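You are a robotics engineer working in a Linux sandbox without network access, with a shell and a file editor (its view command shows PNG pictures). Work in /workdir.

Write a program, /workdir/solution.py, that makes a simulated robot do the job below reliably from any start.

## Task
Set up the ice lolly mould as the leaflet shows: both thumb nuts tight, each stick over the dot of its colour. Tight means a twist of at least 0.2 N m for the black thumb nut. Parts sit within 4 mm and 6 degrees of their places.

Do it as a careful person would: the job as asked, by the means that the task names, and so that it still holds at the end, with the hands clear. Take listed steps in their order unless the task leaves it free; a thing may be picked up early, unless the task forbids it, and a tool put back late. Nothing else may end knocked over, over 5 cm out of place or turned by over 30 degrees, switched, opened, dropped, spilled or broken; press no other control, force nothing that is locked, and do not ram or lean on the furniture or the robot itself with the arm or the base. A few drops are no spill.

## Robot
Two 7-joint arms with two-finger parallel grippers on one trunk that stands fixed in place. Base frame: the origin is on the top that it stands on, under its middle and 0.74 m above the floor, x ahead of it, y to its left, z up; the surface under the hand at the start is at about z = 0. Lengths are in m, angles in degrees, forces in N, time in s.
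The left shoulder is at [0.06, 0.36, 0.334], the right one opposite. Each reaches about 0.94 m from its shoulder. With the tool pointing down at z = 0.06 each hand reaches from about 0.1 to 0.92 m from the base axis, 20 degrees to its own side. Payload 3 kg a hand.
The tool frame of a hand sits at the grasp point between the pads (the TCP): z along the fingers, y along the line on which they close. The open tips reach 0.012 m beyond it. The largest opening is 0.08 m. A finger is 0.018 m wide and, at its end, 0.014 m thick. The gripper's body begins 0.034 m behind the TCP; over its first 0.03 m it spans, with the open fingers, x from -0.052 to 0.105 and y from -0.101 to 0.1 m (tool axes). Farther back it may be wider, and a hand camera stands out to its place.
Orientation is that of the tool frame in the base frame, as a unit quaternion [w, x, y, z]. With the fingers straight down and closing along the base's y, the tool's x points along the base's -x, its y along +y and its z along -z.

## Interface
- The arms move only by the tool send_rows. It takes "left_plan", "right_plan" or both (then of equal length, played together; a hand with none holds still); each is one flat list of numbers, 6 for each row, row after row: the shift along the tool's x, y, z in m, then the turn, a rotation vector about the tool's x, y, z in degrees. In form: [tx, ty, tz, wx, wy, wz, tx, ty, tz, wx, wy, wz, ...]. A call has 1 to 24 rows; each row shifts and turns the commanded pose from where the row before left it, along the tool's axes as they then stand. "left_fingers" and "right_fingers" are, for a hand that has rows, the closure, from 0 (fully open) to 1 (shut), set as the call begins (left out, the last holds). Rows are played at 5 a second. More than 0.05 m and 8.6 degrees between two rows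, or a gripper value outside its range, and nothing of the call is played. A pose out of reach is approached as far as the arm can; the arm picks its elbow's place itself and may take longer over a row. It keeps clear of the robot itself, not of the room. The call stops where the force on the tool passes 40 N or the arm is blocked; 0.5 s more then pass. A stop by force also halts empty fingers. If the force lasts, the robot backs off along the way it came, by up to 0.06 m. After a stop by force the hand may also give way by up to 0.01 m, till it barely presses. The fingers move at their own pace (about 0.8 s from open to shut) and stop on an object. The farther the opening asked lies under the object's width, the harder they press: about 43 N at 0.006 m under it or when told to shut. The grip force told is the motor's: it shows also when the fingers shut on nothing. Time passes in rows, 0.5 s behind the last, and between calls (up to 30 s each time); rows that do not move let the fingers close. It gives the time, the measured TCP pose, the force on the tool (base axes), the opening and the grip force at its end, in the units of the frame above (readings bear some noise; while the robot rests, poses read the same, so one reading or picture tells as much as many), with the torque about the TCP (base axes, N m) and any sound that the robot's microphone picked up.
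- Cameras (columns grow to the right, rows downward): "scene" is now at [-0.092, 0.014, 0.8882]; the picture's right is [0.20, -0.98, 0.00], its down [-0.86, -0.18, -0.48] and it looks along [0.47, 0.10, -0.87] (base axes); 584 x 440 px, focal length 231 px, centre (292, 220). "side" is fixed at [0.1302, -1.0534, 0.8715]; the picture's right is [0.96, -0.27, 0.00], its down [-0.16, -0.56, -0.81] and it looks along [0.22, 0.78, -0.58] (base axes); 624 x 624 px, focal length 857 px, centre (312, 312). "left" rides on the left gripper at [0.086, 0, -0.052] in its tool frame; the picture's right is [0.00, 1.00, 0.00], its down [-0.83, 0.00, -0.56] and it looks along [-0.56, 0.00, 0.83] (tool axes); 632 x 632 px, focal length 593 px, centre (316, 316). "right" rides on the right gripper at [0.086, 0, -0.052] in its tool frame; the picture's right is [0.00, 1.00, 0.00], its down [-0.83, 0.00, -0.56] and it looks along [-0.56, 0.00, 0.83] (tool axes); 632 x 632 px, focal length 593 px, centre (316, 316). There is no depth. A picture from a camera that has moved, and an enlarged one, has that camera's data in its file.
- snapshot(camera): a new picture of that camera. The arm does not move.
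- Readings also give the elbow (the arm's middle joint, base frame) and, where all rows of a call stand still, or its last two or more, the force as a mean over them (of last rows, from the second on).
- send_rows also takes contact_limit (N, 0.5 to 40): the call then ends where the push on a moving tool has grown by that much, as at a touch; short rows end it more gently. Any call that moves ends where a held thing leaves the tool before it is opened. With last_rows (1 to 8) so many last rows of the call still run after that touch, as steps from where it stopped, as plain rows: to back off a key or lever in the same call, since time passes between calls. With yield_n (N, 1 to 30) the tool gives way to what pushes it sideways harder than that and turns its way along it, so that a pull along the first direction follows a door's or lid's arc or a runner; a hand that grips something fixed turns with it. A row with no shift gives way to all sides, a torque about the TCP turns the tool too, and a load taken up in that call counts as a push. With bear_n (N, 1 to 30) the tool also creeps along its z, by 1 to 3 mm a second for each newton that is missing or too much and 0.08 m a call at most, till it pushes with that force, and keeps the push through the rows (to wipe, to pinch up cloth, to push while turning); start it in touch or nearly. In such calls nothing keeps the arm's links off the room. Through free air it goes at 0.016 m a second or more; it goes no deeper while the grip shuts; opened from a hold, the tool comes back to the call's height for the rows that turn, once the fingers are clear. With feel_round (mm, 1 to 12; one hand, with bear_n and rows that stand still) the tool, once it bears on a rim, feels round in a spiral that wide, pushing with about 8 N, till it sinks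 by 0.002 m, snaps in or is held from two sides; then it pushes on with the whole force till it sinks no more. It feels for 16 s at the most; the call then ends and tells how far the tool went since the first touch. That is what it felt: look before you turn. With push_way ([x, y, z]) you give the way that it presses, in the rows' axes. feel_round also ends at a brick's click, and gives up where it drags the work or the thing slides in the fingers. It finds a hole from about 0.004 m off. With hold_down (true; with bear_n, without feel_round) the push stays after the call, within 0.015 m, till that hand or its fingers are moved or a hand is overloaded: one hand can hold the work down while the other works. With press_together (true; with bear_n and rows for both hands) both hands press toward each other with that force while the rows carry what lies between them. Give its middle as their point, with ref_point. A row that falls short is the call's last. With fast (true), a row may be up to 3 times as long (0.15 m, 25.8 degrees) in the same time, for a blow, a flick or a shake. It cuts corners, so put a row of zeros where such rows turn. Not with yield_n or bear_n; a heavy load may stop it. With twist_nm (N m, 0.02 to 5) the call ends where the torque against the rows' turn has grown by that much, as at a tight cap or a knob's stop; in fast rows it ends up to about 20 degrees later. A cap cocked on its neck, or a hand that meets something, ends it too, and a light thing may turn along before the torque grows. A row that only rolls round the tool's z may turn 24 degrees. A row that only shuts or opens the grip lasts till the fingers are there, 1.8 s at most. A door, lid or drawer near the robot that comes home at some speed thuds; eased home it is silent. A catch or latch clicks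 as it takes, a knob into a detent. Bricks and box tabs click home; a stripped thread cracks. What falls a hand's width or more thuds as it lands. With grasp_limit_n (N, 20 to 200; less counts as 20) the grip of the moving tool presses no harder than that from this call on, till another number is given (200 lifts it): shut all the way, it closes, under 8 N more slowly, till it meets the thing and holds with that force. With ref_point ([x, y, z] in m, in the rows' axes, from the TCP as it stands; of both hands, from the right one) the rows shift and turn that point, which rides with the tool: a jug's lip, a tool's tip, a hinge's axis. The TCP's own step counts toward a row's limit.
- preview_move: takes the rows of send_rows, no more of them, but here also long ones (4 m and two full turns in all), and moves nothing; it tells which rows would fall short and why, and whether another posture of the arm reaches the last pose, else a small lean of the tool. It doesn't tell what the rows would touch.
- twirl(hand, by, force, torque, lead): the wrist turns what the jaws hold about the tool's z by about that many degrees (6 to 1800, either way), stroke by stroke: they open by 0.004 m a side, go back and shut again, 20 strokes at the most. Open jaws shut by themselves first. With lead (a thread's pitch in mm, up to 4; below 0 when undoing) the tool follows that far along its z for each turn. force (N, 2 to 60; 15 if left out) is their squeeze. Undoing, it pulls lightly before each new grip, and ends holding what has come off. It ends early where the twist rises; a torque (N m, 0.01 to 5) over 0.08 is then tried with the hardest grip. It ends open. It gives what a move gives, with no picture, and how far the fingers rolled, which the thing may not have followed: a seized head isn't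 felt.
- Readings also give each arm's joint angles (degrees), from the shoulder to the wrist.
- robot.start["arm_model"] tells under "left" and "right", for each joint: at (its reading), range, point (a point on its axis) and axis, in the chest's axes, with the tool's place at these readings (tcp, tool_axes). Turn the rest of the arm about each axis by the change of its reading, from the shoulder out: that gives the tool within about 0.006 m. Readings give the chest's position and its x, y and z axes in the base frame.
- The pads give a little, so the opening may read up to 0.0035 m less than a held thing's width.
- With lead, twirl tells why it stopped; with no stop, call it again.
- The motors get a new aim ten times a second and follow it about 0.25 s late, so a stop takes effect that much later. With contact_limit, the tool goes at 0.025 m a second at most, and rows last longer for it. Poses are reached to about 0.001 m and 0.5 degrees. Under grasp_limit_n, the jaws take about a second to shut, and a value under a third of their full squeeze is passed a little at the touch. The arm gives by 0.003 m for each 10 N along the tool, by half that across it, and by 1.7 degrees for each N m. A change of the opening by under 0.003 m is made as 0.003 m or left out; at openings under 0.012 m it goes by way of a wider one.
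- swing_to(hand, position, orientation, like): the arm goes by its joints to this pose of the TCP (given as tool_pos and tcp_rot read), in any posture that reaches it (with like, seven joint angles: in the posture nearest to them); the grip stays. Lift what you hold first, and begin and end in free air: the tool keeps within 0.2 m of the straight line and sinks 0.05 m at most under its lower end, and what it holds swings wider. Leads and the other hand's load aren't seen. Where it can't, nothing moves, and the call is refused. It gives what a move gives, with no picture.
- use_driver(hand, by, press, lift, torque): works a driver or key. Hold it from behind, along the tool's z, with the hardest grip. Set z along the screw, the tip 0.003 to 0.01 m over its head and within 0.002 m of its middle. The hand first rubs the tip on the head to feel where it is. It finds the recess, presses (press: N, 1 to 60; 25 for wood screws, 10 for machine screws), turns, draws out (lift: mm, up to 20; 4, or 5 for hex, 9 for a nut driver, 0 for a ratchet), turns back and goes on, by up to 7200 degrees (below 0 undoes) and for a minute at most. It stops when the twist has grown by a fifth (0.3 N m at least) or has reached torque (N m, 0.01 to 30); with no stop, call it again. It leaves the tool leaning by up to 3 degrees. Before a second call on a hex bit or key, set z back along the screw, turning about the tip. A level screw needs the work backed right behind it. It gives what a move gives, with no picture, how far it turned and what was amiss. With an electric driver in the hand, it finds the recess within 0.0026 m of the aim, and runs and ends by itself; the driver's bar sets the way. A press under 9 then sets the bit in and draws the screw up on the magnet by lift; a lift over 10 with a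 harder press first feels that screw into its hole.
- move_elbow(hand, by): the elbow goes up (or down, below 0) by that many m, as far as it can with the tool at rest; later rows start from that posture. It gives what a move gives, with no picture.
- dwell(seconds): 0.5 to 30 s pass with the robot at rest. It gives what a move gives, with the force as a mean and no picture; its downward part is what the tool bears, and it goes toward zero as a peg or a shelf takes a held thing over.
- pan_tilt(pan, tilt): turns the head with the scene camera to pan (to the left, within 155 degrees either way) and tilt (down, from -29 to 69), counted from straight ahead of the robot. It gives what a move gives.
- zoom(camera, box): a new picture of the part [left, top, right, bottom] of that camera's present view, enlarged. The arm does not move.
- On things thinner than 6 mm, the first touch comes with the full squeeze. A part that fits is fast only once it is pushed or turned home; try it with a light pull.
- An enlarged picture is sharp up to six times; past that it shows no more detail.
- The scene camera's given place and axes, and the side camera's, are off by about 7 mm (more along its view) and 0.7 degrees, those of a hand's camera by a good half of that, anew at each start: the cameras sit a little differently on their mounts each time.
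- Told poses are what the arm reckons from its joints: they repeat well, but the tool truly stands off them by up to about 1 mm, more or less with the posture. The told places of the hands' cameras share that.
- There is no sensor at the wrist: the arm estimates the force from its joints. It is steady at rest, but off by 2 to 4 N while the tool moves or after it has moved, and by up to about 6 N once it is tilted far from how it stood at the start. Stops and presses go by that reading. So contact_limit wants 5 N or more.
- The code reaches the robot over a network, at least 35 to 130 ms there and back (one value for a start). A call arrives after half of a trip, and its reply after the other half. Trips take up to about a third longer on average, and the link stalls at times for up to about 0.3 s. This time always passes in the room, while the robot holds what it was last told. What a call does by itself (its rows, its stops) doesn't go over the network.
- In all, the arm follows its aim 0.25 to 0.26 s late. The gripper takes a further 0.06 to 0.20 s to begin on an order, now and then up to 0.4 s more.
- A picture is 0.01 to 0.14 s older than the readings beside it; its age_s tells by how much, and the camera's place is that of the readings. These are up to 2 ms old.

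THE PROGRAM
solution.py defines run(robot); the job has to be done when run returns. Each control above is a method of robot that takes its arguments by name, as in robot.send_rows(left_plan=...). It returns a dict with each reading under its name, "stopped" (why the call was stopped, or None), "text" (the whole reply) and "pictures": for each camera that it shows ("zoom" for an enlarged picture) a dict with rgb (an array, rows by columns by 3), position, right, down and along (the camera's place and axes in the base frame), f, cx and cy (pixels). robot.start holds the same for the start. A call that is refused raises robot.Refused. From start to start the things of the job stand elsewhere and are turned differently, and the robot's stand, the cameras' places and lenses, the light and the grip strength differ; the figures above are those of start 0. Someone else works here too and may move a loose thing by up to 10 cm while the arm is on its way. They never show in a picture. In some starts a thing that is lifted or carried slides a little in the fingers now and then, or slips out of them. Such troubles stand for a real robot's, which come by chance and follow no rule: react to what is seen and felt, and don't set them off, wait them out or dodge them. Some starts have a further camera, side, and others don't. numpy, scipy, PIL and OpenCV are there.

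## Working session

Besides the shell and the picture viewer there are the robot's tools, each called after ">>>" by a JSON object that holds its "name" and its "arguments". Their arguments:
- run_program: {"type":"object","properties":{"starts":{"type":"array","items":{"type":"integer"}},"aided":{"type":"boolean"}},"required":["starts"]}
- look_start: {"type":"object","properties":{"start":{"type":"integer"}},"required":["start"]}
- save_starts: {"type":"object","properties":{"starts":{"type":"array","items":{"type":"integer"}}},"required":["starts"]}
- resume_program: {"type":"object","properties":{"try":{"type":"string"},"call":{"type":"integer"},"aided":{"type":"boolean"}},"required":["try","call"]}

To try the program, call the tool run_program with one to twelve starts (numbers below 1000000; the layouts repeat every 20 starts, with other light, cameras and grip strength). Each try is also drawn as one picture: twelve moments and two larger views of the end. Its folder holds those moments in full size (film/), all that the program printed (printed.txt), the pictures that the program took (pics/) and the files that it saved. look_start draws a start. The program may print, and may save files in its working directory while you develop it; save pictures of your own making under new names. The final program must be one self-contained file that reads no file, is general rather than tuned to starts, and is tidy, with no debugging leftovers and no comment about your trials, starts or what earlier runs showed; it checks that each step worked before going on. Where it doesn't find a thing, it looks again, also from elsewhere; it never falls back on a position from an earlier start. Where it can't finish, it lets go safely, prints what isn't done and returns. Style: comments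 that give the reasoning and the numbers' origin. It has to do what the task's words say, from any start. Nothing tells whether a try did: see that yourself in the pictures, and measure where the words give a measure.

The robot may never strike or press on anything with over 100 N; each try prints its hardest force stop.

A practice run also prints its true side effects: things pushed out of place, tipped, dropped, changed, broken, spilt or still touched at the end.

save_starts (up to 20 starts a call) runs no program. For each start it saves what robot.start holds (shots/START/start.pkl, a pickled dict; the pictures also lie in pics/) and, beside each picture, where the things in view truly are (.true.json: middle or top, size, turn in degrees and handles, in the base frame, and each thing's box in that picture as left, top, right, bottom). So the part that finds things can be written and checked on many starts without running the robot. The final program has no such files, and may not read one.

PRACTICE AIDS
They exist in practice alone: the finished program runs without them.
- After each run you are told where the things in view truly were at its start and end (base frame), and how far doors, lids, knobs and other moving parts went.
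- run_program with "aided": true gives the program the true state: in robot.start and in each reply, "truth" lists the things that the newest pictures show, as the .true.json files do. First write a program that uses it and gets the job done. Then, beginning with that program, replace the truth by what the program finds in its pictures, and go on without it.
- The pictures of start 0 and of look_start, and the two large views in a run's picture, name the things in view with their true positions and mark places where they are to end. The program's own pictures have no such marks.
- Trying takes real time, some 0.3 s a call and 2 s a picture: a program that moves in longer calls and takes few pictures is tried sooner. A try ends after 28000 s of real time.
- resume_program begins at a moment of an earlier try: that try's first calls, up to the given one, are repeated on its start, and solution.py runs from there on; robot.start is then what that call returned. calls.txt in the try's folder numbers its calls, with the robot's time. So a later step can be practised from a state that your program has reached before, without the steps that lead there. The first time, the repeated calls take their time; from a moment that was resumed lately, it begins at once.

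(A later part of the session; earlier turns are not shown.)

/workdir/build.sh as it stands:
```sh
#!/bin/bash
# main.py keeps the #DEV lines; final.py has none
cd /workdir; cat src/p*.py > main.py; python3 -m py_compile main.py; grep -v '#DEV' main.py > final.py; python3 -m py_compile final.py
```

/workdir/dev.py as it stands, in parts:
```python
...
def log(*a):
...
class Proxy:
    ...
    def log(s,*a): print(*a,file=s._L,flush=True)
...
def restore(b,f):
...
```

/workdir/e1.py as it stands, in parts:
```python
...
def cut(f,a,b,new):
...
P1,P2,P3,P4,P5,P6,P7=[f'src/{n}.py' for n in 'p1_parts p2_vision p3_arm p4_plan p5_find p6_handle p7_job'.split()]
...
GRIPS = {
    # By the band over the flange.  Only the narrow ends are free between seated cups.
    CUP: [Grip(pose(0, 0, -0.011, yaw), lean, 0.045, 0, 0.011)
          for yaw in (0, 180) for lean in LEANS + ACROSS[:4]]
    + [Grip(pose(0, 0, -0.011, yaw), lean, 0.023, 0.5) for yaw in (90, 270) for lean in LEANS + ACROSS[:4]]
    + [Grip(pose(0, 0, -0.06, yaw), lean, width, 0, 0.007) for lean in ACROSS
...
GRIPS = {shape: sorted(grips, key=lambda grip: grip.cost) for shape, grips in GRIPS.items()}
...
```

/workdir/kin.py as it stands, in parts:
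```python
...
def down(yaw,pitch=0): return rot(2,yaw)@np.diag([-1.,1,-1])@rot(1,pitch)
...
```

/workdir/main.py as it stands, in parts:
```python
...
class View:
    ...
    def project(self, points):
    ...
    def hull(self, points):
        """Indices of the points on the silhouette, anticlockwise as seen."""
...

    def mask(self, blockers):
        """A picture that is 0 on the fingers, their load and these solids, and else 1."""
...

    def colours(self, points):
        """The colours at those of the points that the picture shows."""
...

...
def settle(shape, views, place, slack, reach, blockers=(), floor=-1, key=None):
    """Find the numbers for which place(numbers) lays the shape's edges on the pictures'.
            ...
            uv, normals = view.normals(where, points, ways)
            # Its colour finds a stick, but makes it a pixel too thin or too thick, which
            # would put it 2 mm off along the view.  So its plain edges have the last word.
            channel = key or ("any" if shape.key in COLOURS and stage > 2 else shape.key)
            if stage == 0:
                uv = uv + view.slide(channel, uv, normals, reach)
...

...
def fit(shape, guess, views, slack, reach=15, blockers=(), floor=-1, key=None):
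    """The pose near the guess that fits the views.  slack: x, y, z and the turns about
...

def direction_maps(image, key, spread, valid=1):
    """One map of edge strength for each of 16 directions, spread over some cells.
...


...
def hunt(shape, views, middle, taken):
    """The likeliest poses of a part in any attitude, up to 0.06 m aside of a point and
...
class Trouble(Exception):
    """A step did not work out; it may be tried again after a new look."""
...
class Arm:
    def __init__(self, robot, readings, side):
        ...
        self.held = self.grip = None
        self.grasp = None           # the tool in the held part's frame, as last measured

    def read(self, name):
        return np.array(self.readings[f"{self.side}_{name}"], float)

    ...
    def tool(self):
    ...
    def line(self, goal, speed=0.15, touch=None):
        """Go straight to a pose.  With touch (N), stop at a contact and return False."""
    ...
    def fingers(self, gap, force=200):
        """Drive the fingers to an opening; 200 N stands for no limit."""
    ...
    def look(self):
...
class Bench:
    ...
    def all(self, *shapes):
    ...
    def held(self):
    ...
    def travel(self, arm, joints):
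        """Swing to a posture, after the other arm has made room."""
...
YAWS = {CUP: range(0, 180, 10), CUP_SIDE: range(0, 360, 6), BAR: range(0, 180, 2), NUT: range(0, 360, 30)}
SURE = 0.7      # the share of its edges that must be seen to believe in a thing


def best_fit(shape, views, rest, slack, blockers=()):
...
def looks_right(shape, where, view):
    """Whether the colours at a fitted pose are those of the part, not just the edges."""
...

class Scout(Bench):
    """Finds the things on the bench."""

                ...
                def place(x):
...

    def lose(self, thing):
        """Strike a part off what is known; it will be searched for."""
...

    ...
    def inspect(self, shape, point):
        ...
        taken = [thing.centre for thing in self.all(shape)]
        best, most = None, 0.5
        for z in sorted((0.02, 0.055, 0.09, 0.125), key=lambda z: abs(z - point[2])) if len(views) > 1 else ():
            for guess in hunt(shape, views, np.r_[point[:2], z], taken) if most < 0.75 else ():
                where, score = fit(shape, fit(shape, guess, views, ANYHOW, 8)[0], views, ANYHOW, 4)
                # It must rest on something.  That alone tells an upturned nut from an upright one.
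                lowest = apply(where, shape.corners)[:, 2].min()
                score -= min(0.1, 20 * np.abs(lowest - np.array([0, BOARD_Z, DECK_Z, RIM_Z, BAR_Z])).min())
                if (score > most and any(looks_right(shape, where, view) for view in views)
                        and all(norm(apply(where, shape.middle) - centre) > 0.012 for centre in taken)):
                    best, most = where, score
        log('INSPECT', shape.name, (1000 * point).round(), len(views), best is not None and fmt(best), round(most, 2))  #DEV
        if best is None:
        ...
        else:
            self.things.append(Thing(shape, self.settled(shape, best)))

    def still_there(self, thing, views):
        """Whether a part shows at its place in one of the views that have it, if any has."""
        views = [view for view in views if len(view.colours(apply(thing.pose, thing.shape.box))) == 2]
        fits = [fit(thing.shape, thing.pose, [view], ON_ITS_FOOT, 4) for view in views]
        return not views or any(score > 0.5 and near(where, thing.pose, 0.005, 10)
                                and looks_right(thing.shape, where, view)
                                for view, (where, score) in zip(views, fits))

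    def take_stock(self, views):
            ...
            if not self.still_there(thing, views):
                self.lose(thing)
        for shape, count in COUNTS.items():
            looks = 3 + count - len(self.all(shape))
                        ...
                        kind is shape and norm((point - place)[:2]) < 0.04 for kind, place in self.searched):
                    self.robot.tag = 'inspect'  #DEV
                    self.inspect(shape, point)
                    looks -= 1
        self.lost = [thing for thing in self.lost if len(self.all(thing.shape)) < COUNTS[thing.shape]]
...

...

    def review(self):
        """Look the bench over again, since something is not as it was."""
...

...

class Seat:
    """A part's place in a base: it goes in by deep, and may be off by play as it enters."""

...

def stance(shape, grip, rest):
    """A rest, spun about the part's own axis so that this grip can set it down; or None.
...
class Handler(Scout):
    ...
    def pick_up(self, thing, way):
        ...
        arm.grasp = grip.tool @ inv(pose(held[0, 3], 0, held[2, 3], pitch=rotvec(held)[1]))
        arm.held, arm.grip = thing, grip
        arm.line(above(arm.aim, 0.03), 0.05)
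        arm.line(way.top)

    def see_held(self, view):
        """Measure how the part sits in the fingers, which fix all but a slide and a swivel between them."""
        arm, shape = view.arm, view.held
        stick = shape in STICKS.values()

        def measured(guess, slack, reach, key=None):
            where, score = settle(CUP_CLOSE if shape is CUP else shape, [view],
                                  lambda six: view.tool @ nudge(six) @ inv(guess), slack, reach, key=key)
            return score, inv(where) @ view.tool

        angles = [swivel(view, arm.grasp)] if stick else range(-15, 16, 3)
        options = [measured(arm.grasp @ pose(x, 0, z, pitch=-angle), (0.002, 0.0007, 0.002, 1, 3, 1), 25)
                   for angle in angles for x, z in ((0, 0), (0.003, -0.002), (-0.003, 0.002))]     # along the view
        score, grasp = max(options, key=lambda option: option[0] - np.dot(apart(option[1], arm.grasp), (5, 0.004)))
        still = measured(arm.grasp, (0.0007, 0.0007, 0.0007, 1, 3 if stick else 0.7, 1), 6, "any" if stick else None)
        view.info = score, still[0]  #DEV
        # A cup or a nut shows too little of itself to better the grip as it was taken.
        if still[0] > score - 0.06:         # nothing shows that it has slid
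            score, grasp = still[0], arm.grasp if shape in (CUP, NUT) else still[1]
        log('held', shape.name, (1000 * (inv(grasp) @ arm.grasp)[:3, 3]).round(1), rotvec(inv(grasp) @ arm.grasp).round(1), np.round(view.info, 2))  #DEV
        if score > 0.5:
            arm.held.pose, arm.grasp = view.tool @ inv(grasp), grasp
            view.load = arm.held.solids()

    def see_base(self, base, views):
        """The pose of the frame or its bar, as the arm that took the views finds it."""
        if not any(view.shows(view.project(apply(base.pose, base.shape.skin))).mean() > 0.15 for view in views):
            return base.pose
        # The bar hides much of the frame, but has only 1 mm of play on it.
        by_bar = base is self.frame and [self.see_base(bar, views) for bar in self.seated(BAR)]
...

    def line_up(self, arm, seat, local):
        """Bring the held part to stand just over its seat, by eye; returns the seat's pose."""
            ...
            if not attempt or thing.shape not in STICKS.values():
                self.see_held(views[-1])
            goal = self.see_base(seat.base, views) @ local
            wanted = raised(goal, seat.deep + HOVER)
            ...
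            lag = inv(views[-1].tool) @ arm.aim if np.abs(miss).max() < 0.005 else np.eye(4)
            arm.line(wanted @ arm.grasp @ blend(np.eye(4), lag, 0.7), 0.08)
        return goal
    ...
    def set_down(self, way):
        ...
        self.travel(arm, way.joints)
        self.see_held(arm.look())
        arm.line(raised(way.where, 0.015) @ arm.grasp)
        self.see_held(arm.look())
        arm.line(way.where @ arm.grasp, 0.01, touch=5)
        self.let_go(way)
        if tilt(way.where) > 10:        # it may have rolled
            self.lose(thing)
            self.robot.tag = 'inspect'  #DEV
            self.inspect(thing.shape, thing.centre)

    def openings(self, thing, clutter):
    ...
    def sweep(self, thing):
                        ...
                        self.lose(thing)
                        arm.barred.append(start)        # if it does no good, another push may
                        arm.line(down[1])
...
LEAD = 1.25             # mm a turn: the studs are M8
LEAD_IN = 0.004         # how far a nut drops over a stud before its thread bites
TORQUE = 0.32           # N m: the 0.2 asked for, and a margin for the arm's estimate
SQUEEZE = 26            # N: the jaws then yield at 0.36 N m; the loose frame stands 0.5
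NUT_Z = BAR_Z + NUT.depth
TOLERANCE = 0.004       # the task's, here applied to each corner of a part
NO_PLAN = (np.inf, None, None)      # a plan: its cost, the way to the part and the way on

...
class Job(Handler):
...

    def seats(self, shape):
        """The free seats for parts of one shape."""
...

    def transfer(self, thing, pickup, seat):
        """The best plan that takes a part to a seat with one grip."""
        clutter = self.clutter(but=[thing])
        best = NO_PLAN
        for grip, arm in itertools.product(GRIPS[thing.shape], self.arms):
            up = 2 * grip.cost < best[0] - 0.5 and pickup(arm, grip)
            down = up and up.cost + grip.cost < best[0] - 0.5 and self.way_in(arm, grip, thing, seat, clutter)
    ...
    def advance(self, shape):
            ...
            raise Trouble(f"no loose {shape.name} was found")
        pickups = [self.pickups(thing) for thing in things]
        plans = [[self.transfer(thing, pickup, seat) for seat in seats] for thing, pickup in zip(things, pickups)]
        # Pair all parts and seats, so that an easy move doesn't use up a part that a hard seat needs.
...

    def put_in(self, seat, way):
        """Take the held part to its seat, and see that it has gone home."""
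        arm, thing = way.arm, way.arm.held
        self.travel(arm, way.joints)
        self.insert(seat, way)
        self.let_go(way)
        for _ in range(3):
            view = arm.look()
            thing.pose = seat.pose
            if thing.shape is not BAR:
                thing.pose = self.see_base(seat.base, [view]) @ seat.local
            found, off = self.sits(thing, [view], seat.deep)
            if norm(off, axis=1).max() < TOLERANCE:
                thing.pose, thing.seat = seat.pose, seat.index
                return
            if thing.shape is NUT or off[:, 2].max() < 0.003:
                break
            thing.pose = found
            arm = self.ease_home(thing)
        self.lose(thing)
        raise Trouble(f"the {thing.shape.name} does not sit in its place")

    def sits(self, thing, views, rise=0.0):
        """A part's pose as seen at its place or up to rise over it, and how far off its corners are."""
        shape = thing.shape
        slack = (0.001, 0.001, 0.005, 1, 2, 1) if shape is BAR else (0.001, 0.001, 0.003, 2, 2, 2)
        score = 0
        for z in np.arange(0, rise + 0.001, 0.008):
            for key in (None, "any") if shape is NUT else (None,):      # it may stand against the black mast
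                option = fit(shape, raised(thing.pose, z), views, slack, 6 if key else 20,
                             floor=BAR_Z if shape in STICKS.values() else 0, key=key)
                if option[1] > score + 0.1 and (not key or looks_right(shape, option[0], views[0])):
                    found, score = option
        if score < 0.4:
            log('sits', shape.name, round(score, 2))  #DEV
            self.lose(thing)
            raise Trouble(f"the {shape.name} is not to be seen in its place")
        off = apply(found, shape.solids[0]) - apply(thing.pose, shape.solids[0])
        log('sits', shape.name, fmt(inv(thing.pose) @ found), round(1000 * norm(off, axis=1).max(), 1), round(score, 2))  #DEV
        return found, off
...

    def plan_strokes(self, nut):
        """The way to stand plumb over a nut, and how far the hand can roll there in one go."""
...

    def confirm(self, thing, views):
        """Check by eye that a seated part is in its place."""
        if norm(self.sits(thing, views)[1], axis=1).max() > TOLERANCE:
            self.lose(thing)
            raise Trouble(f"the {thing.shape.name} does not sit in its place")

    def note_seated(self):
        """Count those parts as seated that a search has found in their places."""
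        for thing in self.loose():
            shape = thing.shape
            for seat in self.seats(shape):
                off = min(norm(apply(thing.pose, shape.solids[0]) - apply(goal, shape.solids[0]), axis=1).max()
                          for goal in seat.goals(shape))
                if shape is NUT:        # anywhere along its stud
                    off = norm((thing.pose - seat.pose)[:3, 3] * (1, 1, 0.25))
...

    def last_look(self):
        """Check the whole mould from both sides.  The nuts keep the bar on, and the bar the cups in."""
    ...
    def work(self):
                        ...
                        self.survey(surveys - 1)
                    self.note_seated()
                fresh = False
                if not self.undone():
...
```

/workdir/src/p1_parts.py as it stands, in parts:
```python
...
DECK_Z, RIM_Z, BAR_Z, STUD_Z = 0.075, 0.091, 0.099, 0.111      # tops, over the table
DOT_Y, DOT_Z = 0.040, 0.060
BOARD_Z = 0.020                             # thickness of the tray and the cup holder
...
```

```bash
cd /workdir && cat runs/028_start99/printed.txt | cut -c1-200 | head -40; cat offp.py; cat t4.py; cat t3.py; cat dev.py; cat sol_dev.py; sed -n 272,286p src/p7_job.py
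```

```text
Trouble: the cup is not where it was.
Trouble: the cup slipped out of the fingers.
Trouble: the left arm fell short: None.
Trouble: the left arm fell short: None.
Trouble: the left arm fell short: stopped in row 6 (left hand): the force on the tool passed its limit at 40 N (the readings are from after the stop); the commanded pose is now the measured one.
Trouble: the left arm fell short: stopped in row 5 (left hand): the force on the tool passed its limit at 47 N (the readings are from after the stop); the commanded pose is now the measured one.
Trouble: the cup slipped out of the fingers.
Trouble: the left arm fell short: None.
Trouble: the left arm fell short: None.
Trouble: no hand gets at the cup.
Trouble: the left arm has no clear way.
Trouble: no hand gets at the cup.
Trouble: no hand gets at the cup.
Trouble: no hand gets at the cup.
Trouble: no hand gets at the cup.
Trouble: no hand gets at the cup.
Trouble: no hand gets at the cup.
Not done: a cup is not in its place; a cup is not in its place; a guide bar is not in its place; a thumb nut is not in its place; a thumb nut is not in its place; a pink stick is not in its place; a p
"""offline from pics/ of a run without dev logs"""
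from off import *
import json,os
def pview(b,run,n,gap=0.08):
    f=glob.glob(f'runs/{run}/pics/{n:03d}_*.png')[0]; p=json.load(open(f[:-3]+'json')); p['rgb']=cv2.imread(f)[...,::-1].copy()
    side=f[:-4].split('_')[-1]
    if side=='scene': return View(p)
    arm=b.arms[side=='right']; T=View(p).told@inv(MOUNT)
    arm.readings.update({side+'_tool_pos':T[:3,3],side+'_tcp_rot':np.roll(Rotation.from_matrix(T[:3,:3]).as_quat(),1),side+'_finger_gap':gap})
    v=View(p,arm); v.raw=p['rgb']; return v
def pjob(run):
    s=int(run.split('start')[1])%20
    class R: Refused=Exception; start=pickle.load(open(f'shots/{s}/start.pkl','rb'))
    b=Job(R); f=f'runs/{run}/cal.pkl'
    if not os.path.exists(f):
        ns=sorted(int(os.path.basename(x).split('_')[0]) for x in glob.glob(f'runs/{run}/pics/*.png')); ns=[n for n in ns if n][:15]
        A=[pview(b,run,n) for n in ns]; sc=A[0]; V=A[1:7]
        b.things=[Thing(LEAFLET,find_leaflet(sc,V))]
        b.frame=Thing(FRAME,level(best_fit(FRAME,V,pose(),UNCALIBRATED,b.blockers()),0)); b.things.append(b.frame); W=[]
        for a in b.arms[::-1]:
            L=[v for v in A[7:] if v.arm is a and abs(norm(v.camera[:3,3]-apply(b.frame.pose,(0,0,DECK_Z)))-.29)<.02]+[None]*4; b.view_of=lambda *x:L.pop(0)
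            W+=b.calibrate(a,[v for v in V if v.arm is a],0)
        b.read_dots(W); b.ends=b.table_ends(V); b.find_boards(V); del b.view_of
        pickle.dump(dict(things=[(t.shape.name,t.pose,t.seat) for t in b.things],mounts=[a.mount for a in b.arms],aims=[a.aim for a in b.arms],dots=b.dots,ends=b.ends),open(f,'wb'))
    dev.restore(b,f); return b
def seat_all(b,*shapes):
    for sh in shapes:
        for s in b.seats(sh):
            t=Thing(sh,s.pose); t.seat=s.index; b.things.append(t)
# offline: is there a direct plan for each step of each layout?
from off import *
import json
def world(s):
    class R: Refused=Exception; start=pickle.load(open(f'shots/{s}/start.pkl','rb'))
    b=Job(R); T=json.load(open(f'shots/{s}/pics/000_scene.true.json'))['things']
    g=lambda n:[t for t in T if t['name'].endswith(n)]
    P=lambda t,z:pose(*t['centre'][:2],z,t['yaw'])
    b.frame=Thing(FRAME,P(g('frame')[0],0)); bar=P(g('bar')[0],.038); tray=bar@pose(0,.09,-.018,-90)
    cy=tray[1,3]+0.3
    b.things=[b.frame,Thing(BAR,bar),Thing(TRAY,tray),Thing(LEAFLET,pose(.533,cy,0)),Thing(HOLDER,pose(.345,cy+.33,.02))]
    b.things+=[Thing(CUP,P(t,t['foot_top_z'][1])) for t in g('cup') if t['tilt']<10]+[Thing(NUT,tray@pose(x,-.085,.015)) for x in (-.08,0)]
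    b.things+=[Thing(STICKS[c],tray@pose(x,y,.086)) for (x,y),c in zip(TRAY_SLOTS,'yellow yellow pink pink green green'.split())]
    if s==17: b.things.append(Thing(CUP,pose(.171,.469,0,-179)@RESTS[CUP][1]))
    b.dots=[COLOURS[k] for k in (0,1,2,0,2,1)]; b.ends=(cy-.65,cy+.65); b.wall=.634 if s==16 else .685; return b
if __name__=='__main__':
  for s in map(int,sys.argv[1:]):
    b=world(s); t=time.time(); out=[]
    for sh,n in COUNTS.items():
        for _ in range(n):
            p=b.plan(sh)
            if not p:
                out.append('['+sh.name+' NONE]')
                if b.loose(sh): th=b.loose(sh)[0]; i,seat,_=b.seats(sh)[0]; th.seat=i; th.pose=b.frame.pose@seat
                continue
            c,th,up,down,i,deep=p; th.seat=i; th.pose=raised(down.where,-0.008*(sh is NUT))
            out.append('%s%.0f/%.1f'%(up.arm.side[0],180-tilt(up.grip.tool),c))
        out.append('|')
    print(s,*out,'%.0fs'%(time.time()-t),flush=True)
from off import *
run='runs/024_start43'
b=Job(FakeRobot(run)); dev.restore(b,run+'/state0245.pkl'); dev._L=sys.stdout
class Go(BaseException): pass
def stop(*a,**k): raise Go
for a in b.arms: a.fingers=stop
th=b.loose(CUP)[0]
O=b.openings(th,b.clutter(but=[th])); print(len(O),[(1000*s[:2]).round().tolist() for s in O])
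t=time.time()
try: print(b.sweep(th))
except Go: pass
print(time.time()-t)
"""dev harness: logging proxy round the robot"""
import pickle,time,numpy as np,builtins
_L=None
LIMIT=2600
def log(*a):
    if _L: print(*a,file=_L,flush=True)
def fmt(T): return '(%.1f %.1f %.1f y%.1f t%.1f)'%(*(T[:3,3]*1000),np.degrees(np.arctan2(T[1,0],T[0,0])),np.degrees(np.arccos(np.clip(T[2,2],-1,1))))
class Proxy:
    def __init__(s,robot):
        s._r=robot; s.start=robot.start; s.Refused=robot.Refused; s._n=0; s._L=open('log.txt','w'); s._last=dict(robot.start); s._t=time.time()
        global _L; _L=s._L
        s._last.pop('pictures',None); s.truth=robot.start.get('truth'); s.tag=''
        pickle.dump(s._last,open('start.pkl','wb'))
    def log(s,*a): print(*a,file=s._L,flush=True)
    def __getattr__(s,name):
        f=getattr(s._r,name)
        def g(**kw):
            try: r=f(**kw)
            except s.Refused as e:
                s.log('   REFUSED',name,e,{k:np.round(v,3).tolist() for k,v in kw.items() if k in('position','like')}); raise
            s._n+=1
            if float(r.get('time') or 0)-float(s.start['time'])>LIMIT: raise RuntimeError('dev time limit')
            if r.get('truth'): s.truth=r['truth']
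            if name in('snapshot','zoom'):
                pickle.dump(dict(pictures=r['pictures'],truth=r.get('truth'),read=s._last,hand=kw['camera']),open(f'snap{s._n:04d}_{s.tag}.pkl','wb'))
                s.log(f'  #{s._n} {name} {kw}')
            elif name=='preview_move':
                if 'short' in r['text']: s.log(f'  #{s._n} preview',r['text'])
            else:
                s._last={k:v for k,v in r.items() if k not in('pictures','truth')}
                h=kw.get('hand') or ('left' if 'left_plan' in kw else 'right')
                ex=[l for l in r['text'].split('\n') if not l.startswith(('left_','right_','left joints','right joints','chest','head','time','stops so'))]
                k={a.split('_',1)[-1] if 'fing' in a else a:(round(b,3) if isinstance(b,float) else b) for a,b in kw.items() if not isinstance(b,list) and a!='hand'}
                s.log(f"  #{s._n} {r['time']} ({time.time()-s._t:.0f}) {name} {h[0]} {k or ''} p{r[h+'_tool_pos']} F{r[h+'_force']} g{r[h+'_finger_gap']}/{r[h+'_finger_force']} q{[round(a) for a in r[h+'_joint angles']]}",*(['!!']+ex if ex else []))
            return r
        return g
def save(b):
    r=b.robot
    if not hasattr(r,'_n'): return
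    pickle.dump(dict(things=[(t.shape.name,t.pose,t.seat) for t in b.things],mounts=[a.mount for a in b.arms],aims=[a.aim for a in b.arms],dots=b.dots,ends=b.ends,wall=b.wall,tight=[t.seat for t in b.tight]),open(f'state{r._n:04d}.pkl','wb'))
def restore(b,f):
    import main as m
    s=pickle.load(open(f,'rb')); S={x.name:x for x in [m.FRAME,m.TRAY,m.HOLDER,m.LEAFLET,*m.COUNTS]}; b.things=[]
    for n,p,seat in s['things']:
        t=m.Thing(S[n],p); t.seat=seat; b.things.append(t)
    b.frame=b.all(m.FRAME)[0]; b.dots,b.ends=s['dots'],s['ends']; b.wall=s.get('wall',.69); b.tight=[t for t in b.all(m.NUT) if t.seat in s.get('tight',[])]
    for a,x,y in zip(b.arms,s['mounts'],s['aims']): a.mount,a.aim=x,y
import sys,traceback,os
os.environ['OMP_NUM_THREADS']='1'
sys.path.insert(0,'/workdir')
import main,dev
def run(robot):
    robot=dev.Proxy(robot)
    try: main.run(robot)
    except Exception: dev.log('CRASH',traceback.format_exc()); print(traceback.format_exc()[-400:])
            arm.line(raised(arm.aim, 0.04), 0.06)
            # Off the stud's axis, dragging the frame raises the twist too.  So centre anew.
            self.straddle(nut, way)
            tight = self.wrench(way)
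            arm.line(raised(arm.aim, 0.04), 0.06)
            if tight:
                view = arm.look()
                nut.pose[2, 3] = NUT_Z
                self.see_base(self.frame, [view])
                self.confirm(nut, [view])
                self.tight.append(nut)
                return
        arm.barred.append(way.low)
        raise Trouble("the thumb nut does not get tight")
```

```bash
cd /workdir && cat > e2.py <<'EOF'
from e1 import *
# --- vision
cut(P2,'    def mask(self, blockers):','    def colours(','''    def silhouette(self, solids):
        """A picture that is 1 on the solids, and else 0."""
        filled = np.zeros(self.size[::-1], np.float32)
        for solid in solids:
            if apply(inv(self.camera), solid)[:, 2].min() > 0.01:
                cv2.fillConvexPoly(filled, self.project(solid[self.hull(solid)]).astype(np.int32), 1)
        return filled

    def mask(self, blockers):
        """A picture that is 0 on its border, the fingers, their load and these solids, and else 1."""
        return np.pad(1 - self.silhouette([*self.fingers, *self.load, *blockers])[3:-3, 3:-3], 3)

''')
sub(P2,'''            # Its colour finds a stick, but makes it a pixel too thin or too thick, which
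            # would put it 2 mm off along the view.  So its plain edges have the last word.
            channel = key or ("any" if shape.key in COLOURS and stage > 2 else shape.key)
''','''            # Its colour finds a part, but fades in the hand's shadow, and makes a stick a pixel too
            # thin or thick, which is 2 mm along the view.  So its plain edges have the last word.
            channel = key or ("any" if (shape is BAR or shape.key in COLOURS) and stage > 2 else shape.key)
''')
sub(P2,'''def direction_maps(''','''def drift(before, after):
    """By how many pixels a held part has slid from one picture to another.  Between the
    pads it can only move up or down in the picture, so only its level edges are compared."""
    first, second = (np.tanh(10 * np.abs(np.gradient(np.log(10 - view.key("dark")), axis=0)))
                     for view in (before, after))
    on_part = cv2.dilate(before.silhouette(before.load) * (1 - before.silhouette(before.fingers)), np.ones((9, 1)))
    pattern = (first - np.average(first, weights=on_part + 1e-9)) * on_part
    after.match = [round(float((np.roll(second, -k, 0) * pattern).sum() / (pattern ** 2).sum()), 2) for k in (-2, 0, 2)]  #DEV
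    return max(sorted(range(-60, 61), key=abs), key=lambda shift: (np.roll(second, -shift, 0) * pattern).sum())


def direction_maps(''')
# --- arm
sub(P3,'''        self.grasp = None           # the tool in the held part's frame, as last measured
''','''        self.grasp = None           # the tool in the held part's frame, as last measured
        self.taken = None           # the picture of that part as the fingers had just closed on it
        self.askew = False          # whether it has to be set down and taken anew
''')
# --- scout
s=open(P6).read(); i=s.index('class Seat:'); j=s.index('def stance('); seat=s[i:j]; s=s[:i]+s[j:]
i=s.index('    def see_base('); j=s.index('    def line_up('); base=s[i:j]; s=s[:i]+s[j:]; open(P6,'w').write(s)
s=open(P7).read(); i=s.index('    def seats('); j=s.index('    def transfer('); seats=s[i:j]; s=s[:i]+s[j:]; open(P7,'w').write(s)
sub(P7,'LEAD_IN = 0.004         # how far a nut drops over a stud before its thread bites\n','')
sub(P7,"TOLERANCE = 0.004       # the task's, here applied to each corner of a part\n",'')
sub(P1,'''DOT_Y, DOT_Z =''','''LEAD_IN = 0.004                             # how far a nut drops over a stud before its thread bites
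DOT_Y, DOT_Z =''')
sub(P5,'''to believe in a thing
''','''to believe in a thing
TOLERANCE = 0.004       # the task's
''')
sub(P5,'''class Scout(Bench):''','''def is_at(shape, where, place, rise=0.0):
    """Whether a part is in its place, either way round, or no more than rise over it.
    Seats have a millimetre of play, so it is the height of each corner that tells."""
    if where is None:
        return False
    points = shape.solids[0] * (shape is not NUT)
    off = min((apply(where, points) - apply(place @ pose(yaw=yaw), points) for yaw in (0, 180)), key=norm)
    return (norm(off[:, :2], axis=1).max() < TOLERANCE * (1 if shape is NUT else 2)
            and np.abs(off[:, 2]).max() < TOLERANCE + rise)


def find_seated(shape, place, views, rise=0.0):
    """The pose of a part that the views show in its place or up to rise over it; or None."""
    slack = (0.001, 0.001, 0.005, 1, 2, 1) if shape is BAR else (0.001, 0.001, 0.003, 2, 2, 2)
    floor = place[2, 3] - HANDLE - 0.003 if shape in STICKS.values() else 0     # the bar hides a blade
    found, most = None, 0.3
    for z in np.arange(0, rise + 0.001, 0.008):
        for key in (None, "any") if shape is NUT else (None,):      # it may stand against the black mast
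            where, score = fit(shape, raised(place, z), views, slack, 6 if key else 20, floor=floor, key=key)
            if (score > most + 0.1 and (not key or looks_right(shape, where, views[0]))
                    and (shape is NUT or where[2, 3] > place[2, 3] - TOLERANCE)):
                found, most = where, score
    log('sits', shape.name, found is not None and fmt(inv(place) @ found), round(most, 2))  #DEV
    return found


'''+seat+'''class Scout(Bench):''')
sub(P5,'''    def lose(self, thing):''',seats+'''    def note_seated(self):
        """Count those parts as seated that are in their places, a nut anywhere along its stud."""
        for thing in self.loose():
            for seat in self.seats(thing.shape):
                if is_at(thing.shape, thing.pose, seat.pose, 0.008 * (thing.shape is NUT)):
                    thing.pose, thing.seat = seat.pose, seat.index

    def lose(self, thing):''')
sub(P5,'''    def review(self):''',base+'''    def review(self):''')
cut(P5,'        best, most = None, 0.5\n','            for guess in hunt(','''        best, most = None, 0.5
        for seat in self.seats(shape) if views else ():
            if norm((seat.pose[:3, 3] - point)[:2]) < 0.05:
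                with contextlib.suppress(Trouble):
                    self.see_base(seat.base, views)
                where = find_seated(shape, seat.pose, views, seat.deep)
                if is_at(shape, where, seat.pose, seat.deep + 0.004) and any(
                        looks_right(shape, where, view) for view in views):
                    best, most = where, 1
        for z in sorted((0.02, 0.055, 0.09, 0.125), key=lambda z: abs(z - point[2])) if len(views) > 1 else ():
''')
sub(P5,'''            self.things.append(Thing(shape, self.settled(shape, best)))
''','''            self.things.append(Thing(shape, self.settled(shape, best)))
            self.note_seated()

    def find_again(self, thing):
        """Look closely where a part has got to."""
        self.lose(thing)
        self.robot.tag = 'inspect'  #DEV
        self.inspect(thing.shape, thing.centre)
''')
# --- handler
sub(P6,'''        if tilt(way.where) > 10:        # it may have rolled
            self.lose(thing)
            self.robot.tag = 'inspect'  #DEV
            self.inspect(thing.shape, thing.centre)
''','''        if slid or tilt(way.where) > 10:        # it may have tipped or rolled
            self.find_again(thing)
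''')
sub(P6,'''        self.see_held(arm.look())
        arm.line(way.where @ arm.grasp, 0.01, touch=5)
''','''        slid = self.see_held(arm.look())
        arm.line(way.where @ arm.grasp, 0.01, touch=5)
''')
sub(P6,'''        arm.held, arm.grip = thing, grip
        arm.line(above''','''        arm.held, arm.grip, arm.askew = thing, grip, False
        arm.taken = arm.look()
        arm.line(above''')
cut(P6,'    def see_held(','    def line_up(','''    def see_held(self, view):
        """Measure how the part sits in the fingers, which fix all but a slide and a swivel
        between them.  Returns whether it has slid since it was taken."""
        arm, shape = view.arm, view.held
        stick, slid = shape in STICKS.values(), abs(drift(arm.taken, view)) > 2
        log('DRIFT' if slid else 'drift', shape.name, drift(arm.taken, view), view.match)  #DEV
        if shape in (CUP, NUT) and not slid:    # these show too little to better the grip as it was aimed
            return False

        def measured(guess, slack, reach, key=None):
            where, score = settle(CUP_CLOSE if shape is CUP else shape, [view],
                                  lambda six: view.tool @ nudge(six) @ inv(guess), slack, reach, key=key)
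            return score, inv(where) @ view.tool

        angles = [swivel(view, arm.grasp)] if stick else range(-15, 16, 3)
        options = [measured(arm.grasp @ pose(x, 0, z, pitch=-angle), (0.002, 0.0007, 0.002, 1, 3, 1), 25)
                   for angle in angles for x, z in ((0, 0), (0.003, -0.002), (-0.003, 0.002))]     # along the view
        score, grasp = max(options, key=lambda option: option[0] - np.dot(apart(option[1], arm.grasp), (5, 0.004)))
        still = measured(arm.grasp, (0.0007, 0.0007, 0.0007, 1, 3 if stick else 0.7, 1), 6, "any" if stick else None)
        view.info = score, still[0]  #DEV
        if still[0] > score - 0.06:         # nothing speaks for a new slide
            score, grasp = still
        log('held', shape.name, (1000 * (inv(grasp) @ arm.grasp)[:3, 3]).round(1), rotvec(inv(grasp) @ arm.grasp).round(1), np.round(view.info, 2))  #DEV
        if score > 0.5:
            arm.held.pose, arm.grasp = view.tool @ inv(grasp), grasp
            view.load = arm.held.solids()
        return slid

''')
sub(P6,'''                self.see_held(views[-1])
''','''                slid = self.see_held(views[-1])
            if slid and thing.shape is NUT:     # the fingers hide too much of it to find its hole again
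                arm.askew = True
                raise Trouble("the thumb nut has slid in the fingers")
''')
sub(P6,'''blend(np.eye(4), lag, 0.7), 0.08)''','''blend(np.eye(4), lag, 0.7), 0.08, touch=8 * slid)''')
sub(P6,'''        arm.barred.append(way.low)
        raise Trouble(f"the {shape.name} does not go in")''','''        arm.barred.append(way.low)
        arm.askew = shape not in STICKS.values()    # a stick that lies is much harder to seat
        raise Trouble(f"the {shape.name} does not go in")''')
sub(P6,'''                        self.lose(thing)
                        arm.barred.append(start)''','''                        arm.barred.append(start)''')
sub(P6,'''                        self.robot.tag = 'inspect'  #DEV
                        self.inspect(thing.shape, thing.centre)
''','''                        self.find_again(thing)
''')
# --- job
sub(P7,'''        best = NO_PLAN
        for grip, arm in itertools.product(GRIPS[thing.shape], self.arms):
''','''        best = NO_PLAN
        for grip, arm in itertools.product(GRIPS[thing.shape], [arm for arm in self.arms if not (arm.held and arm.askew)]):
''')
sub(P7,'''        pickups = [self.pickups(thing) for thing in things]
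        plans =''','''        for thing, seat in itertools.product(self.loose(shape), seats):
            if shape is not NUT and is_at(shape, thing.pose, seat.pose, seat.deep) and self.ease_home(thing, seat):
                return
        pickups = [self.pickups(thing) for thing in things]
        plans =''')
cut(P7,'    def put_in(','    def plan_strokes(','''    def put_in(self, seat, way):
        """Take the held part to its seat."""
        self.travel(way.arm, way.joints)
        self.insert(seat, way)
        self.leave_seated(seat, way)

    def leave_seated(self, seat, way):
        """Let a part go and see that it has gone home; in doubt, from several sides."""
        thing = way.arm.held
        self.let_go(way)
        if is_at(thing.shape, find_seated(thing.shape, seat.pose, [way.arm.look()], seat.deep), seat.pose):
            thing.pose, thing.seat = seat.pose, seat.index
        else:
            self.find_again(thing)

    def ease_home(self, thing, seat):
        """Take a part that hangs in its seat by its high end and feel it down.  False if no hand gets at it."""
        clutter = self.clutter(but=[thing])
        ways = cheapest(self.way(arm, grip, thing, thing.pose, RELEASE, clutter, seat.deep + 0.01)
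                        for arm in self.arms for grip in GRIPS[thing.shape] if abs(grip.lean) <= 30)
        if not ways:
            return False
        way = min(ways, key=lambda way: way.cost - 1000 * (thing.pose @ way.grip.at)[2, 3])
        arm, goal = way.arm, thing.pose @ way.grip.tool
        log('EASE', arm.side, fmt(way.grip.at))  #DEV
        arm.fingers(way.grip.width + RELEASE)
        self.travel(arm, way.joints)
        arm.barred.append(goal)         # if it does no good, another grip may
        arm.line(way.low)
        if not arm.line(goal, 0.02, touch=8):
            raise Trouble(f"the fingers met something on the way to the {thing.shape.name}")
        arm.fingers(0)
        arm.held, arm.grip, arm.grasp = thing, way.grip, way.grip.tool
        arm.taken = arm.look()
        self.feel_in(arm, 2)
        self.leave_seated(seat, way)
        return True

''')
cut(P7,'    def confirm(','    def last_look(','''    def confirm(self, thing, views):
        """Check by eye that a seated part is in its place."""
        if not is_at(thing.shape, find_seated(thing.shape, thing.pose, views), thing.pose):
            self.lose(thing)
            raise Trouble(f"the {thing.shape.name} does not sit in its place")

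''')
sub(P7,'''                    self.note_seated()
                fresh = False''','''                fresh = False''')
EOF
python3 e2.py && ./build.sh; cat off.py; cat t9.py; ls runs | tail -30
```

```text
"""offline helpers"""
import pickle,glob,time,sys,re
from main import *
import main
np.set_printoptions(precision=3,suppress=True,linewidth=170)
def sub(f,a,b):
    s=open(f).read(); assert s.count(a)>=1,(f,a); open(f,'w').write(s.replace(a,b))
class FakeRobot:
    Refused=Exception
    def __init__(s,run): s.start=pickle.load(open(f'{run}/start.pkl','rb'))
def load(b,f):
    r=pickle.load(open(f,'rb')); h=r['hand']; b.arms[0].readings.update(r['read'])
    v=View(list(r['pictures'].values())[0],{'left':b.arms[0],'right':b.arms[1]}.get(h)); v.truth=r.get('truth'); v.file=f; v.raw=list(r['pictures'].values())[0]['rgb']; return v
def views(b,run,tag): return [load(b,f) for f in sorted(glob.glob(f'{run}/snap*_{tag}.pkl'))]
def fmt(T): return '(%.1f %.1f %.1f y%.1f t%.1f)'%(*(T[:3,3]*1000),np.degrees(np.arctan2(T[1,0],T[0,0])),tilt(T))
def draw(v,items,scale=1,blockers=()):
    im=cv2.resize(v.raw,None,fx=scale,fy=scale,interpolation=cv2.INTER_CUBIC)
    for sh,T in items:
        p,w=v.edges(sh,T,blockers)
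        for u in (v.project(apply(T,p))+0.5)*scale-0.5: cv2.circle(im,tuple(np.rint(u).astype(int).tolist()),0 if scale<2 else 1,(255,0,0),-1)
    return im[::-1,::-1].copy() if v.arm else im
def show(ims,cols=3,f='v/a.png'):
    h=max(i.shape[0] for i in ims); w=max(i.shape[1] for i in ims); M=np.zeros((h*((len(ims)+cols-1)//cols),w*cols,3),'u1')
    for k,i in enumerate(ims): M[k//cols*h:k//cols*h+i.shape[0],k%cols*w:k%cols*w+i.shape[1]]=i
    cv2.imwrite(f,M[...,::-1])
def terr(T,truth,name):
    d=[np.array(t['centre'][:2])-T[:2,3] for t in truth if t['name'].endswith(name)]
    return round(1000*min(map(norm,d)),1) if d else None
def resurvey(run):
    """repeat the survey's reckoning on the saved pictures of a run"""
    b=Job(FakeRobot(run)); A=views(b,run,'survey')+views(b,run,'scene')+views(b,run,'frame'); sc=[v for v in A if not v.arm][0]; A=[v for v in A if v.arm]
    V=[v for v in A if v.tool[2,3]>.45]
    b.things=[Thing(LEAFLET,find_leaflet(sc,V))]
    b.frame=Thing(FRAME,level(best_fit(FRAME,V,pose(),UNCALIBRATED,b.blockers()),0)); b.things.append(b.frame); W=[]
    for a in b.arms[::-1]:
        L=[v for v in A if v.arm is a and v not in V]+[None]*4; b.view_of=lambda *x:L.pop(0)
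        W+=b.calibrate(a,[v for v in V if v.arm is a],0)
    b.read_dots(W)
    b.ends=b.table_ends(V); b.find_boards(V); return b,V,sc
import dev
def at(run,n):
    """job state as last saved before call n, and the view of call n"""
    run=glob.glob(f'runs/{run:03d}_*')[0] if isinstance(run,int) else run
    b=Job(FakeRobot(run)); dev.restore(b,[f for f in sorted(glob.glob(run+'/state*')) if int(f[-8:-4])<=n][-1])
    return b,load(b,glob.glob(f'{run}/snap{n:04d}_*')[0])
# held part data set: (name, view, grip)
from offp import *
def grip_of(shape,lean,at):
    c=[g for g in GRIPS[shape] if g.lean==lean and fmt(g.at).replace('-0.0','0.0')==at.replace('-0.0','0.0')]
    return c[0] if c else None
def held_dev(run,name,every=1):
    out=[]
    for d in sorted(glob.glob(f'runs/{run}*')):
        b=None; g=None
        for l in open(d+'/log.txt'):
            if l.startswith('PLAN'):
                m=re.match(r'PLAN (.*) (left|right) \S+ \S+ (\S+) \S+ \d (\(.*?\))',l); sh={s.name:s for s in COUNTS}[m[1]]; g=grip_of(sh,int(m[3]),m[4]) if name in m[1] else None
            if l.startswith('DETOUR'): g=None
            if 'snapshot' in l: n=int(l.split()[0][1:])
            if l.startswith('held') and g: out.append((d,n,sh,g))
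    for d,n,sh,g in out[::every]:
        b,v=at(d,n); yield f'{d[14:]}#{n}',b,hold(b,v,sh,g),g
def hold(b,v,sh,g):
    a=v.arm; a.held=Thing(sh,v.tool@inv(g.tool)); a.grip=g; a.grasp=g.tool; v.held=sh; v.load=a.held.solids(); return v
def held_pics(run,ns,sh,lean):
    g=[g for g in GRIPS[sh] if g.lean==lean][0]
    for n in ns:
        b=pjob(run); yield f'{run[9:]}#{n}',b,hold(b,pview(b,run,n,g.width),sh,g),g
if __name__=='__main__':
  HC=Shape('cup','any',CUP_SOLIDS,[CUP_MOUTH])
  ims=[]
  for name,b,v,g in [*held_pics('028_start85',(154,157,163,175),CUP,-10),*held_pics('028_start99',(273,291,294,299,346),CUP,-20),*held_dev('027','cup',11)]:
    v.held=HC; res=[]; t=time.time()
    for p in range(-21,22,3):
        guess=g.tool@pose(pitch=-p)
        w,s=settle(HC,[v],lambda six:v.tool@nudge(six)@inv(guess),(.003,.0007,.003,1,3,1),25)
        D=inv(v.tool)@w@g.tool; res.append((s,p,rotvec(D)[1],D[0,3]*1e3,D[2,3]*1e3,w))
    best=max(res,key=lambda r:r[0]); other=max([r for r in res if abs(r[2]-best[2])>2],key=lambda r:r[0])
    print(name,g.lean,'best %.2f from %d: pitch %.1f x %.1f z %.1f'%best[:5],'| next %.2f %d %.1f'%other[:3],'| zero %.2f %d %.1f'%res[7][:3],'%.1fs'%(time.time()-t))
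    ims.append(draw(v,[(HC,best[5])])[:500,130:500])
  show([cv2.resize(i,None,fx=.7,fy=.7,interpolation=cv2.INTER_AREA) for i in ims[0:12:2]],6)
024_start56
024_start57
024_start58
025_start45
025_start58
026_start43
027_start60
027_start62
027_start63
027_start64
027_start65
027_start68
027_start69
027_start70
027_start71
027_start76
027_start77
027_start78
028_start81
028_start83
028_start85
028_start86
028_start87
028_start92
028_start93
028_start94
028_start95
028_start96
028_start97
028_start99
```

```bash
cd /workdir && export OMP_NUM_THREADS=1 && cat > t12.py <<'EOF'
from off import *
def seen(sh,seat,V):
    w=find_seated(sh,seat.pose,V,seat.deep)
    return 'S' if is_at(sh,w,seat.pose,.008*(sh is NUT)) and any(looks_right(sh,w,v) for v in V) else 'h' if is_at(sh,w,seat.pose,seat.deep+.004) and any(looks_right(sh,w,v) for v in V) else '.'
for run in sorted(glob.glob('runs/027*'))[int(sys.argv[1])::2]:
    b=Job(FakeRobot(run)); S=sorted(glob.glob(run+'/state*')); dev.restore(b,S[0])
    V=[v for v in views(b,run,'survey') if v.arm and v.tool[2,3]<.4][:3]
    out=[''.join(seen(sh,s,V) for s in b.seats(sh)) for sh in (CUP,BAR,NUT)]
    dev.restore(b,S[-1]); V=views(b,run,'last'); b.see_base(b.frame,V)
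    for t in b.all(NUT,*STICKS.values()): b.things.remove(t)
    out+=['|']+[''.join(seen(sh,s,V) for s in b.seats(sh)) for sh in (NUT,*STICKS.values())]
    b.dots=[COLOURS[(COLOURS.index(d)+1)%3] for d in b.dots]
    out+=['| wrong']+[''.join(seen(sh,s,V) for s in b.seats(sh)) for sh in STICKS.values()]
    # single view after letting go
    o=''
    L=open(run+'/log.txt').read().split('\n')
    for k,l in enumerate(L):
        if l.startswith('PLAN'): m=re.match(r'PLAN (.*) (left|right) \S+ \S+ (\S+) \S+ (\d) ',l); sh={s.name:s for s in COUNTS}[m[1]]; i=int(m[4]); first=True
        if 'snapshot' in l: n=int(l.split()[0][1:])
        if l.startswith('sits') and first:
            first=False; b,v=at(run,n); seat=[s for s in b.seats(sh) if s.index==i][0]
            o+='S' if is_at(sh,find_seated(sh,seat.pose,[v],seat.deep),seat.pose) else '?'
            o+='('+''.join('S' if is_at(sh,find_seated(sh,s.pose,[v],s.deep),s.pose) else '.' for s in b.seats(sh) if s.index!=i)+')'
    print(run[-2:],*out,o.replace('()',' '),flush=True)
EOF
(python3 t12.py 0 > a.txt 2>&1 & python3 t12.py 1 > b.txt 2>&1; wait); cat a.txt b.txt
```

```text
Traceback (most recent call last):
  File "/workdir/t12.py", line 21, in <module>
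    first=False; b,v=at(run,n); seat=[s for s in b.seats(sh) if s.index==i][0]
                                     ~~~~~~~~~~~~~~~~~~~~~~~~~~~~~~~~~~~~~~^^^
IndexError: list index out of range
Traceback (most recent call last):
  File "/workdir/t12.py", line 21, in <module>
    first=False; b,v=at(run,n); seat=[s for s in b.seats(sh) if s.index==i][0]
                                     ~~~~~~~~~~~~~~~~~~~~~~~~~~~~~~~~~~~~~~^^^
IndexError: list index out of range
```

```bash
cd /workdir && export OMP_NUM_THREADS=1 && sed -i 's/first=False; b,v=at(run,n); /first=False; b,v=at(run,n); dev.restore(b,[f for f in S if int(f[-8:-4])<n][-1]); /' t12.py && (python3 t12.py 0 > a.txt 2>&1 & python3 t12.py 1 > b.txt 2>&1; wait); cat a.txt b.txt
```

```text
60 ...... . .. | SS SS SS SS | wrong .. .. .. S(.S...)S(....)S(S..)S(..)S(.)S S S(.)S S(.)S S(.)S S(.)S 
63 ...... . .. | SS SS SS SS | wrong .. .. .. S(...S.)S(....)S(..S)S(..)S(S)S S S(.)S S(.)S S(.)S S(.)S 
65 ...... . .. | SS SS SS SS | wrong .. .. .. S(..SS.)S(....)S(...)S(..)S(.)S S S(.)S S(.)S S(.)S S(.)S 
69 ...... . .. | SS SS SS SS | wrong .. .. .. S(SS...)S(..SS)S(..S)S(S.)S(.)S S S(.)S S(.)S S(.)S S(.)S 
71 ...... . .. | SS SS SS SS | wrong .. .. .. S(....S)S(..SS)S(..S)S(..)S(.)S S S(.)S S(.)S S(.)S S(.)S 
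77 ...... . .. | SS SS SS SS | wrong .. .. .. S(....S)S(....)S(...)S(S.)S(.)S S S(.)? S(.)S S(.)S S(.)S 
62 ...... . .. | SS SS SS SS | wrong .. .. .. S(...SS)S(....)S(...)S(SS)S(.)S S S(.)S S(.)S S(.)S S(.)S 
64 ...... . .. | SS SS SS SS | wrong .. .. .. S(SS...)S(.S..)S(..S)S(..)S(.)S S S(.)S S(.)S S(.)S S(.)S 
68 ...... . .. | SS SS SS SS | wrong .. .. .. S(...SS)S(S...)S(..S)S(.S)S(.)? S S(.)S S(.)S S(.)S S(.)S 
70 ..h... . .. | SS SS SS SS | wrong .. .. .. S(...S.)S(....)S(...)S(SS)S(.)S S S(.)S S(.)S S(.)S S(.)S 
76 ...... . .. | SS SS SS SS | wrong .. .. .. S(.....)S(.S..)S(..S)S(..)S(.)S S S(.)S S(.)S S(.)S S(.)S 
78 ...... . .. | SS SS SS SS | wrong .. .. .. S(..S..)S(...S)S(...)S(S.)S(.)S S S(.)S S(.)S S(.)S S(.)S 
```

```bash
cd /workdir && grep -h "^sits" runs/027*/log.txt | awk '{print $2, $NF}' | sort | awk '{a[$1]=a[$1]" "$2} END{for(k in a) print k, substr(a[k],1,100)}'; export OMP_NUM_THREADS=1; python3 - <<'EOF'
from off import *
dev._L=sys.stdout
run='runs/027_start70'
b=Job(FakeRobot(run)); S=sorted(glob.glob(run+'/state*')); dev.restore(b,S[0])
V=[v for v in views(b,run,'survey') if v.arm and v.tool[2,3]<.4][:3]
for s in b.seats(CUP): find_seated(CUP,s.pose,V,s.deep)
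EOF
```

```text
guide  0.79 0.9 0.94 0.95 0.96 0.96 0.96 0.96 0.97 0.97 1.0 1.0
yellow  0.93 0.95 0.96 0.97 0.97 0.97 0.97 0.98 0.98 0.98 0.98 0.98 0.99 0.99 0.99 0.99 1.0 1.0 1.0 1.0 1.0
pink  0.92 0.93 0.94 0.94 0.94 0.94 0.94 0.94 0.95 0.95 0.95 0.96 0.96 0.97 0.97 0.97 0.97 0.97 0.97 0.97
thumb  0.8 0.83 0.84 0.84 0.86 0.88 0.88 0.89 0.9 0.91 0.91 0.91 0.91 0.92 0.92 0.92 0.92 0.92 0.92 0.93 0
cup  0.56 0.69 0.85 0.85 0.86 0.86 0.88 0.89 0.89 0.89 0.9 0.9 0.9 0.9 0.91 0.91 0.91 0.92 0.92 0.92 0.9
green  0.9 0.93 0.95 0.95 0.96 0.96 0.96 0.96 0.96 0.97 0.97 0.97 0.97 0.98 0.98 0.98 0.98 0.98 0.98 0.99 
sits cup False 0.3
sits cup False 0.3
sits cup (3.6 -1.2 28.5 y-0.6 t2.3) 0.45
sits cup (-2.0 -1.5 28.7 y-0.1 t1.9) 0.44
sits cup False 0.3
sits cup False 0.3
```

```bash
cd /workdir && export OMP_NUM_THREADS=1 && python3 - <<'EOF'
from e1 import *
sub(P5,'found, most = None, 0.3\n','found, most = None, 0.45\n')
EOF
./build.sh; python3 - <<'EOF'
from off import *
ims=[]
for run in ('runs/027_start70','runs/027_start63','runs/027_start77'):
    L=open(run+'/log.txt').read().split('\n'); ns=[]
    for l in L:
        if 'snapshot' in l: n=int(l.split()[0][1:])
        if l.startswith('see green'): ns.append(n)
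    print(run,ns)
    for n in ns[-2:]:
        b,v=at(run,n); T=b.all(TRAY)[0].pose
        sh=Shape('t','any',TRAY.solids,[ring(.002,.0056,0,0,x,y) for x,y in TRAY_SLOTS]+list(TRAY.rims),outlined=False)
        ims.append(draw(v,[(sh,T)]))
show([cv2.resize(i,None,fx=.8,fy=.8,interpolation=cv2.INTER_AREA) for i in ims[0::2]+ims[1::2]],3)
EOF
```

```text
runs/027_start70 [643, 646, 670, 673]
runs/027_start63 [687, 690, 725, 728]
runs/027_start77 [662, 665, 687, 690]
```

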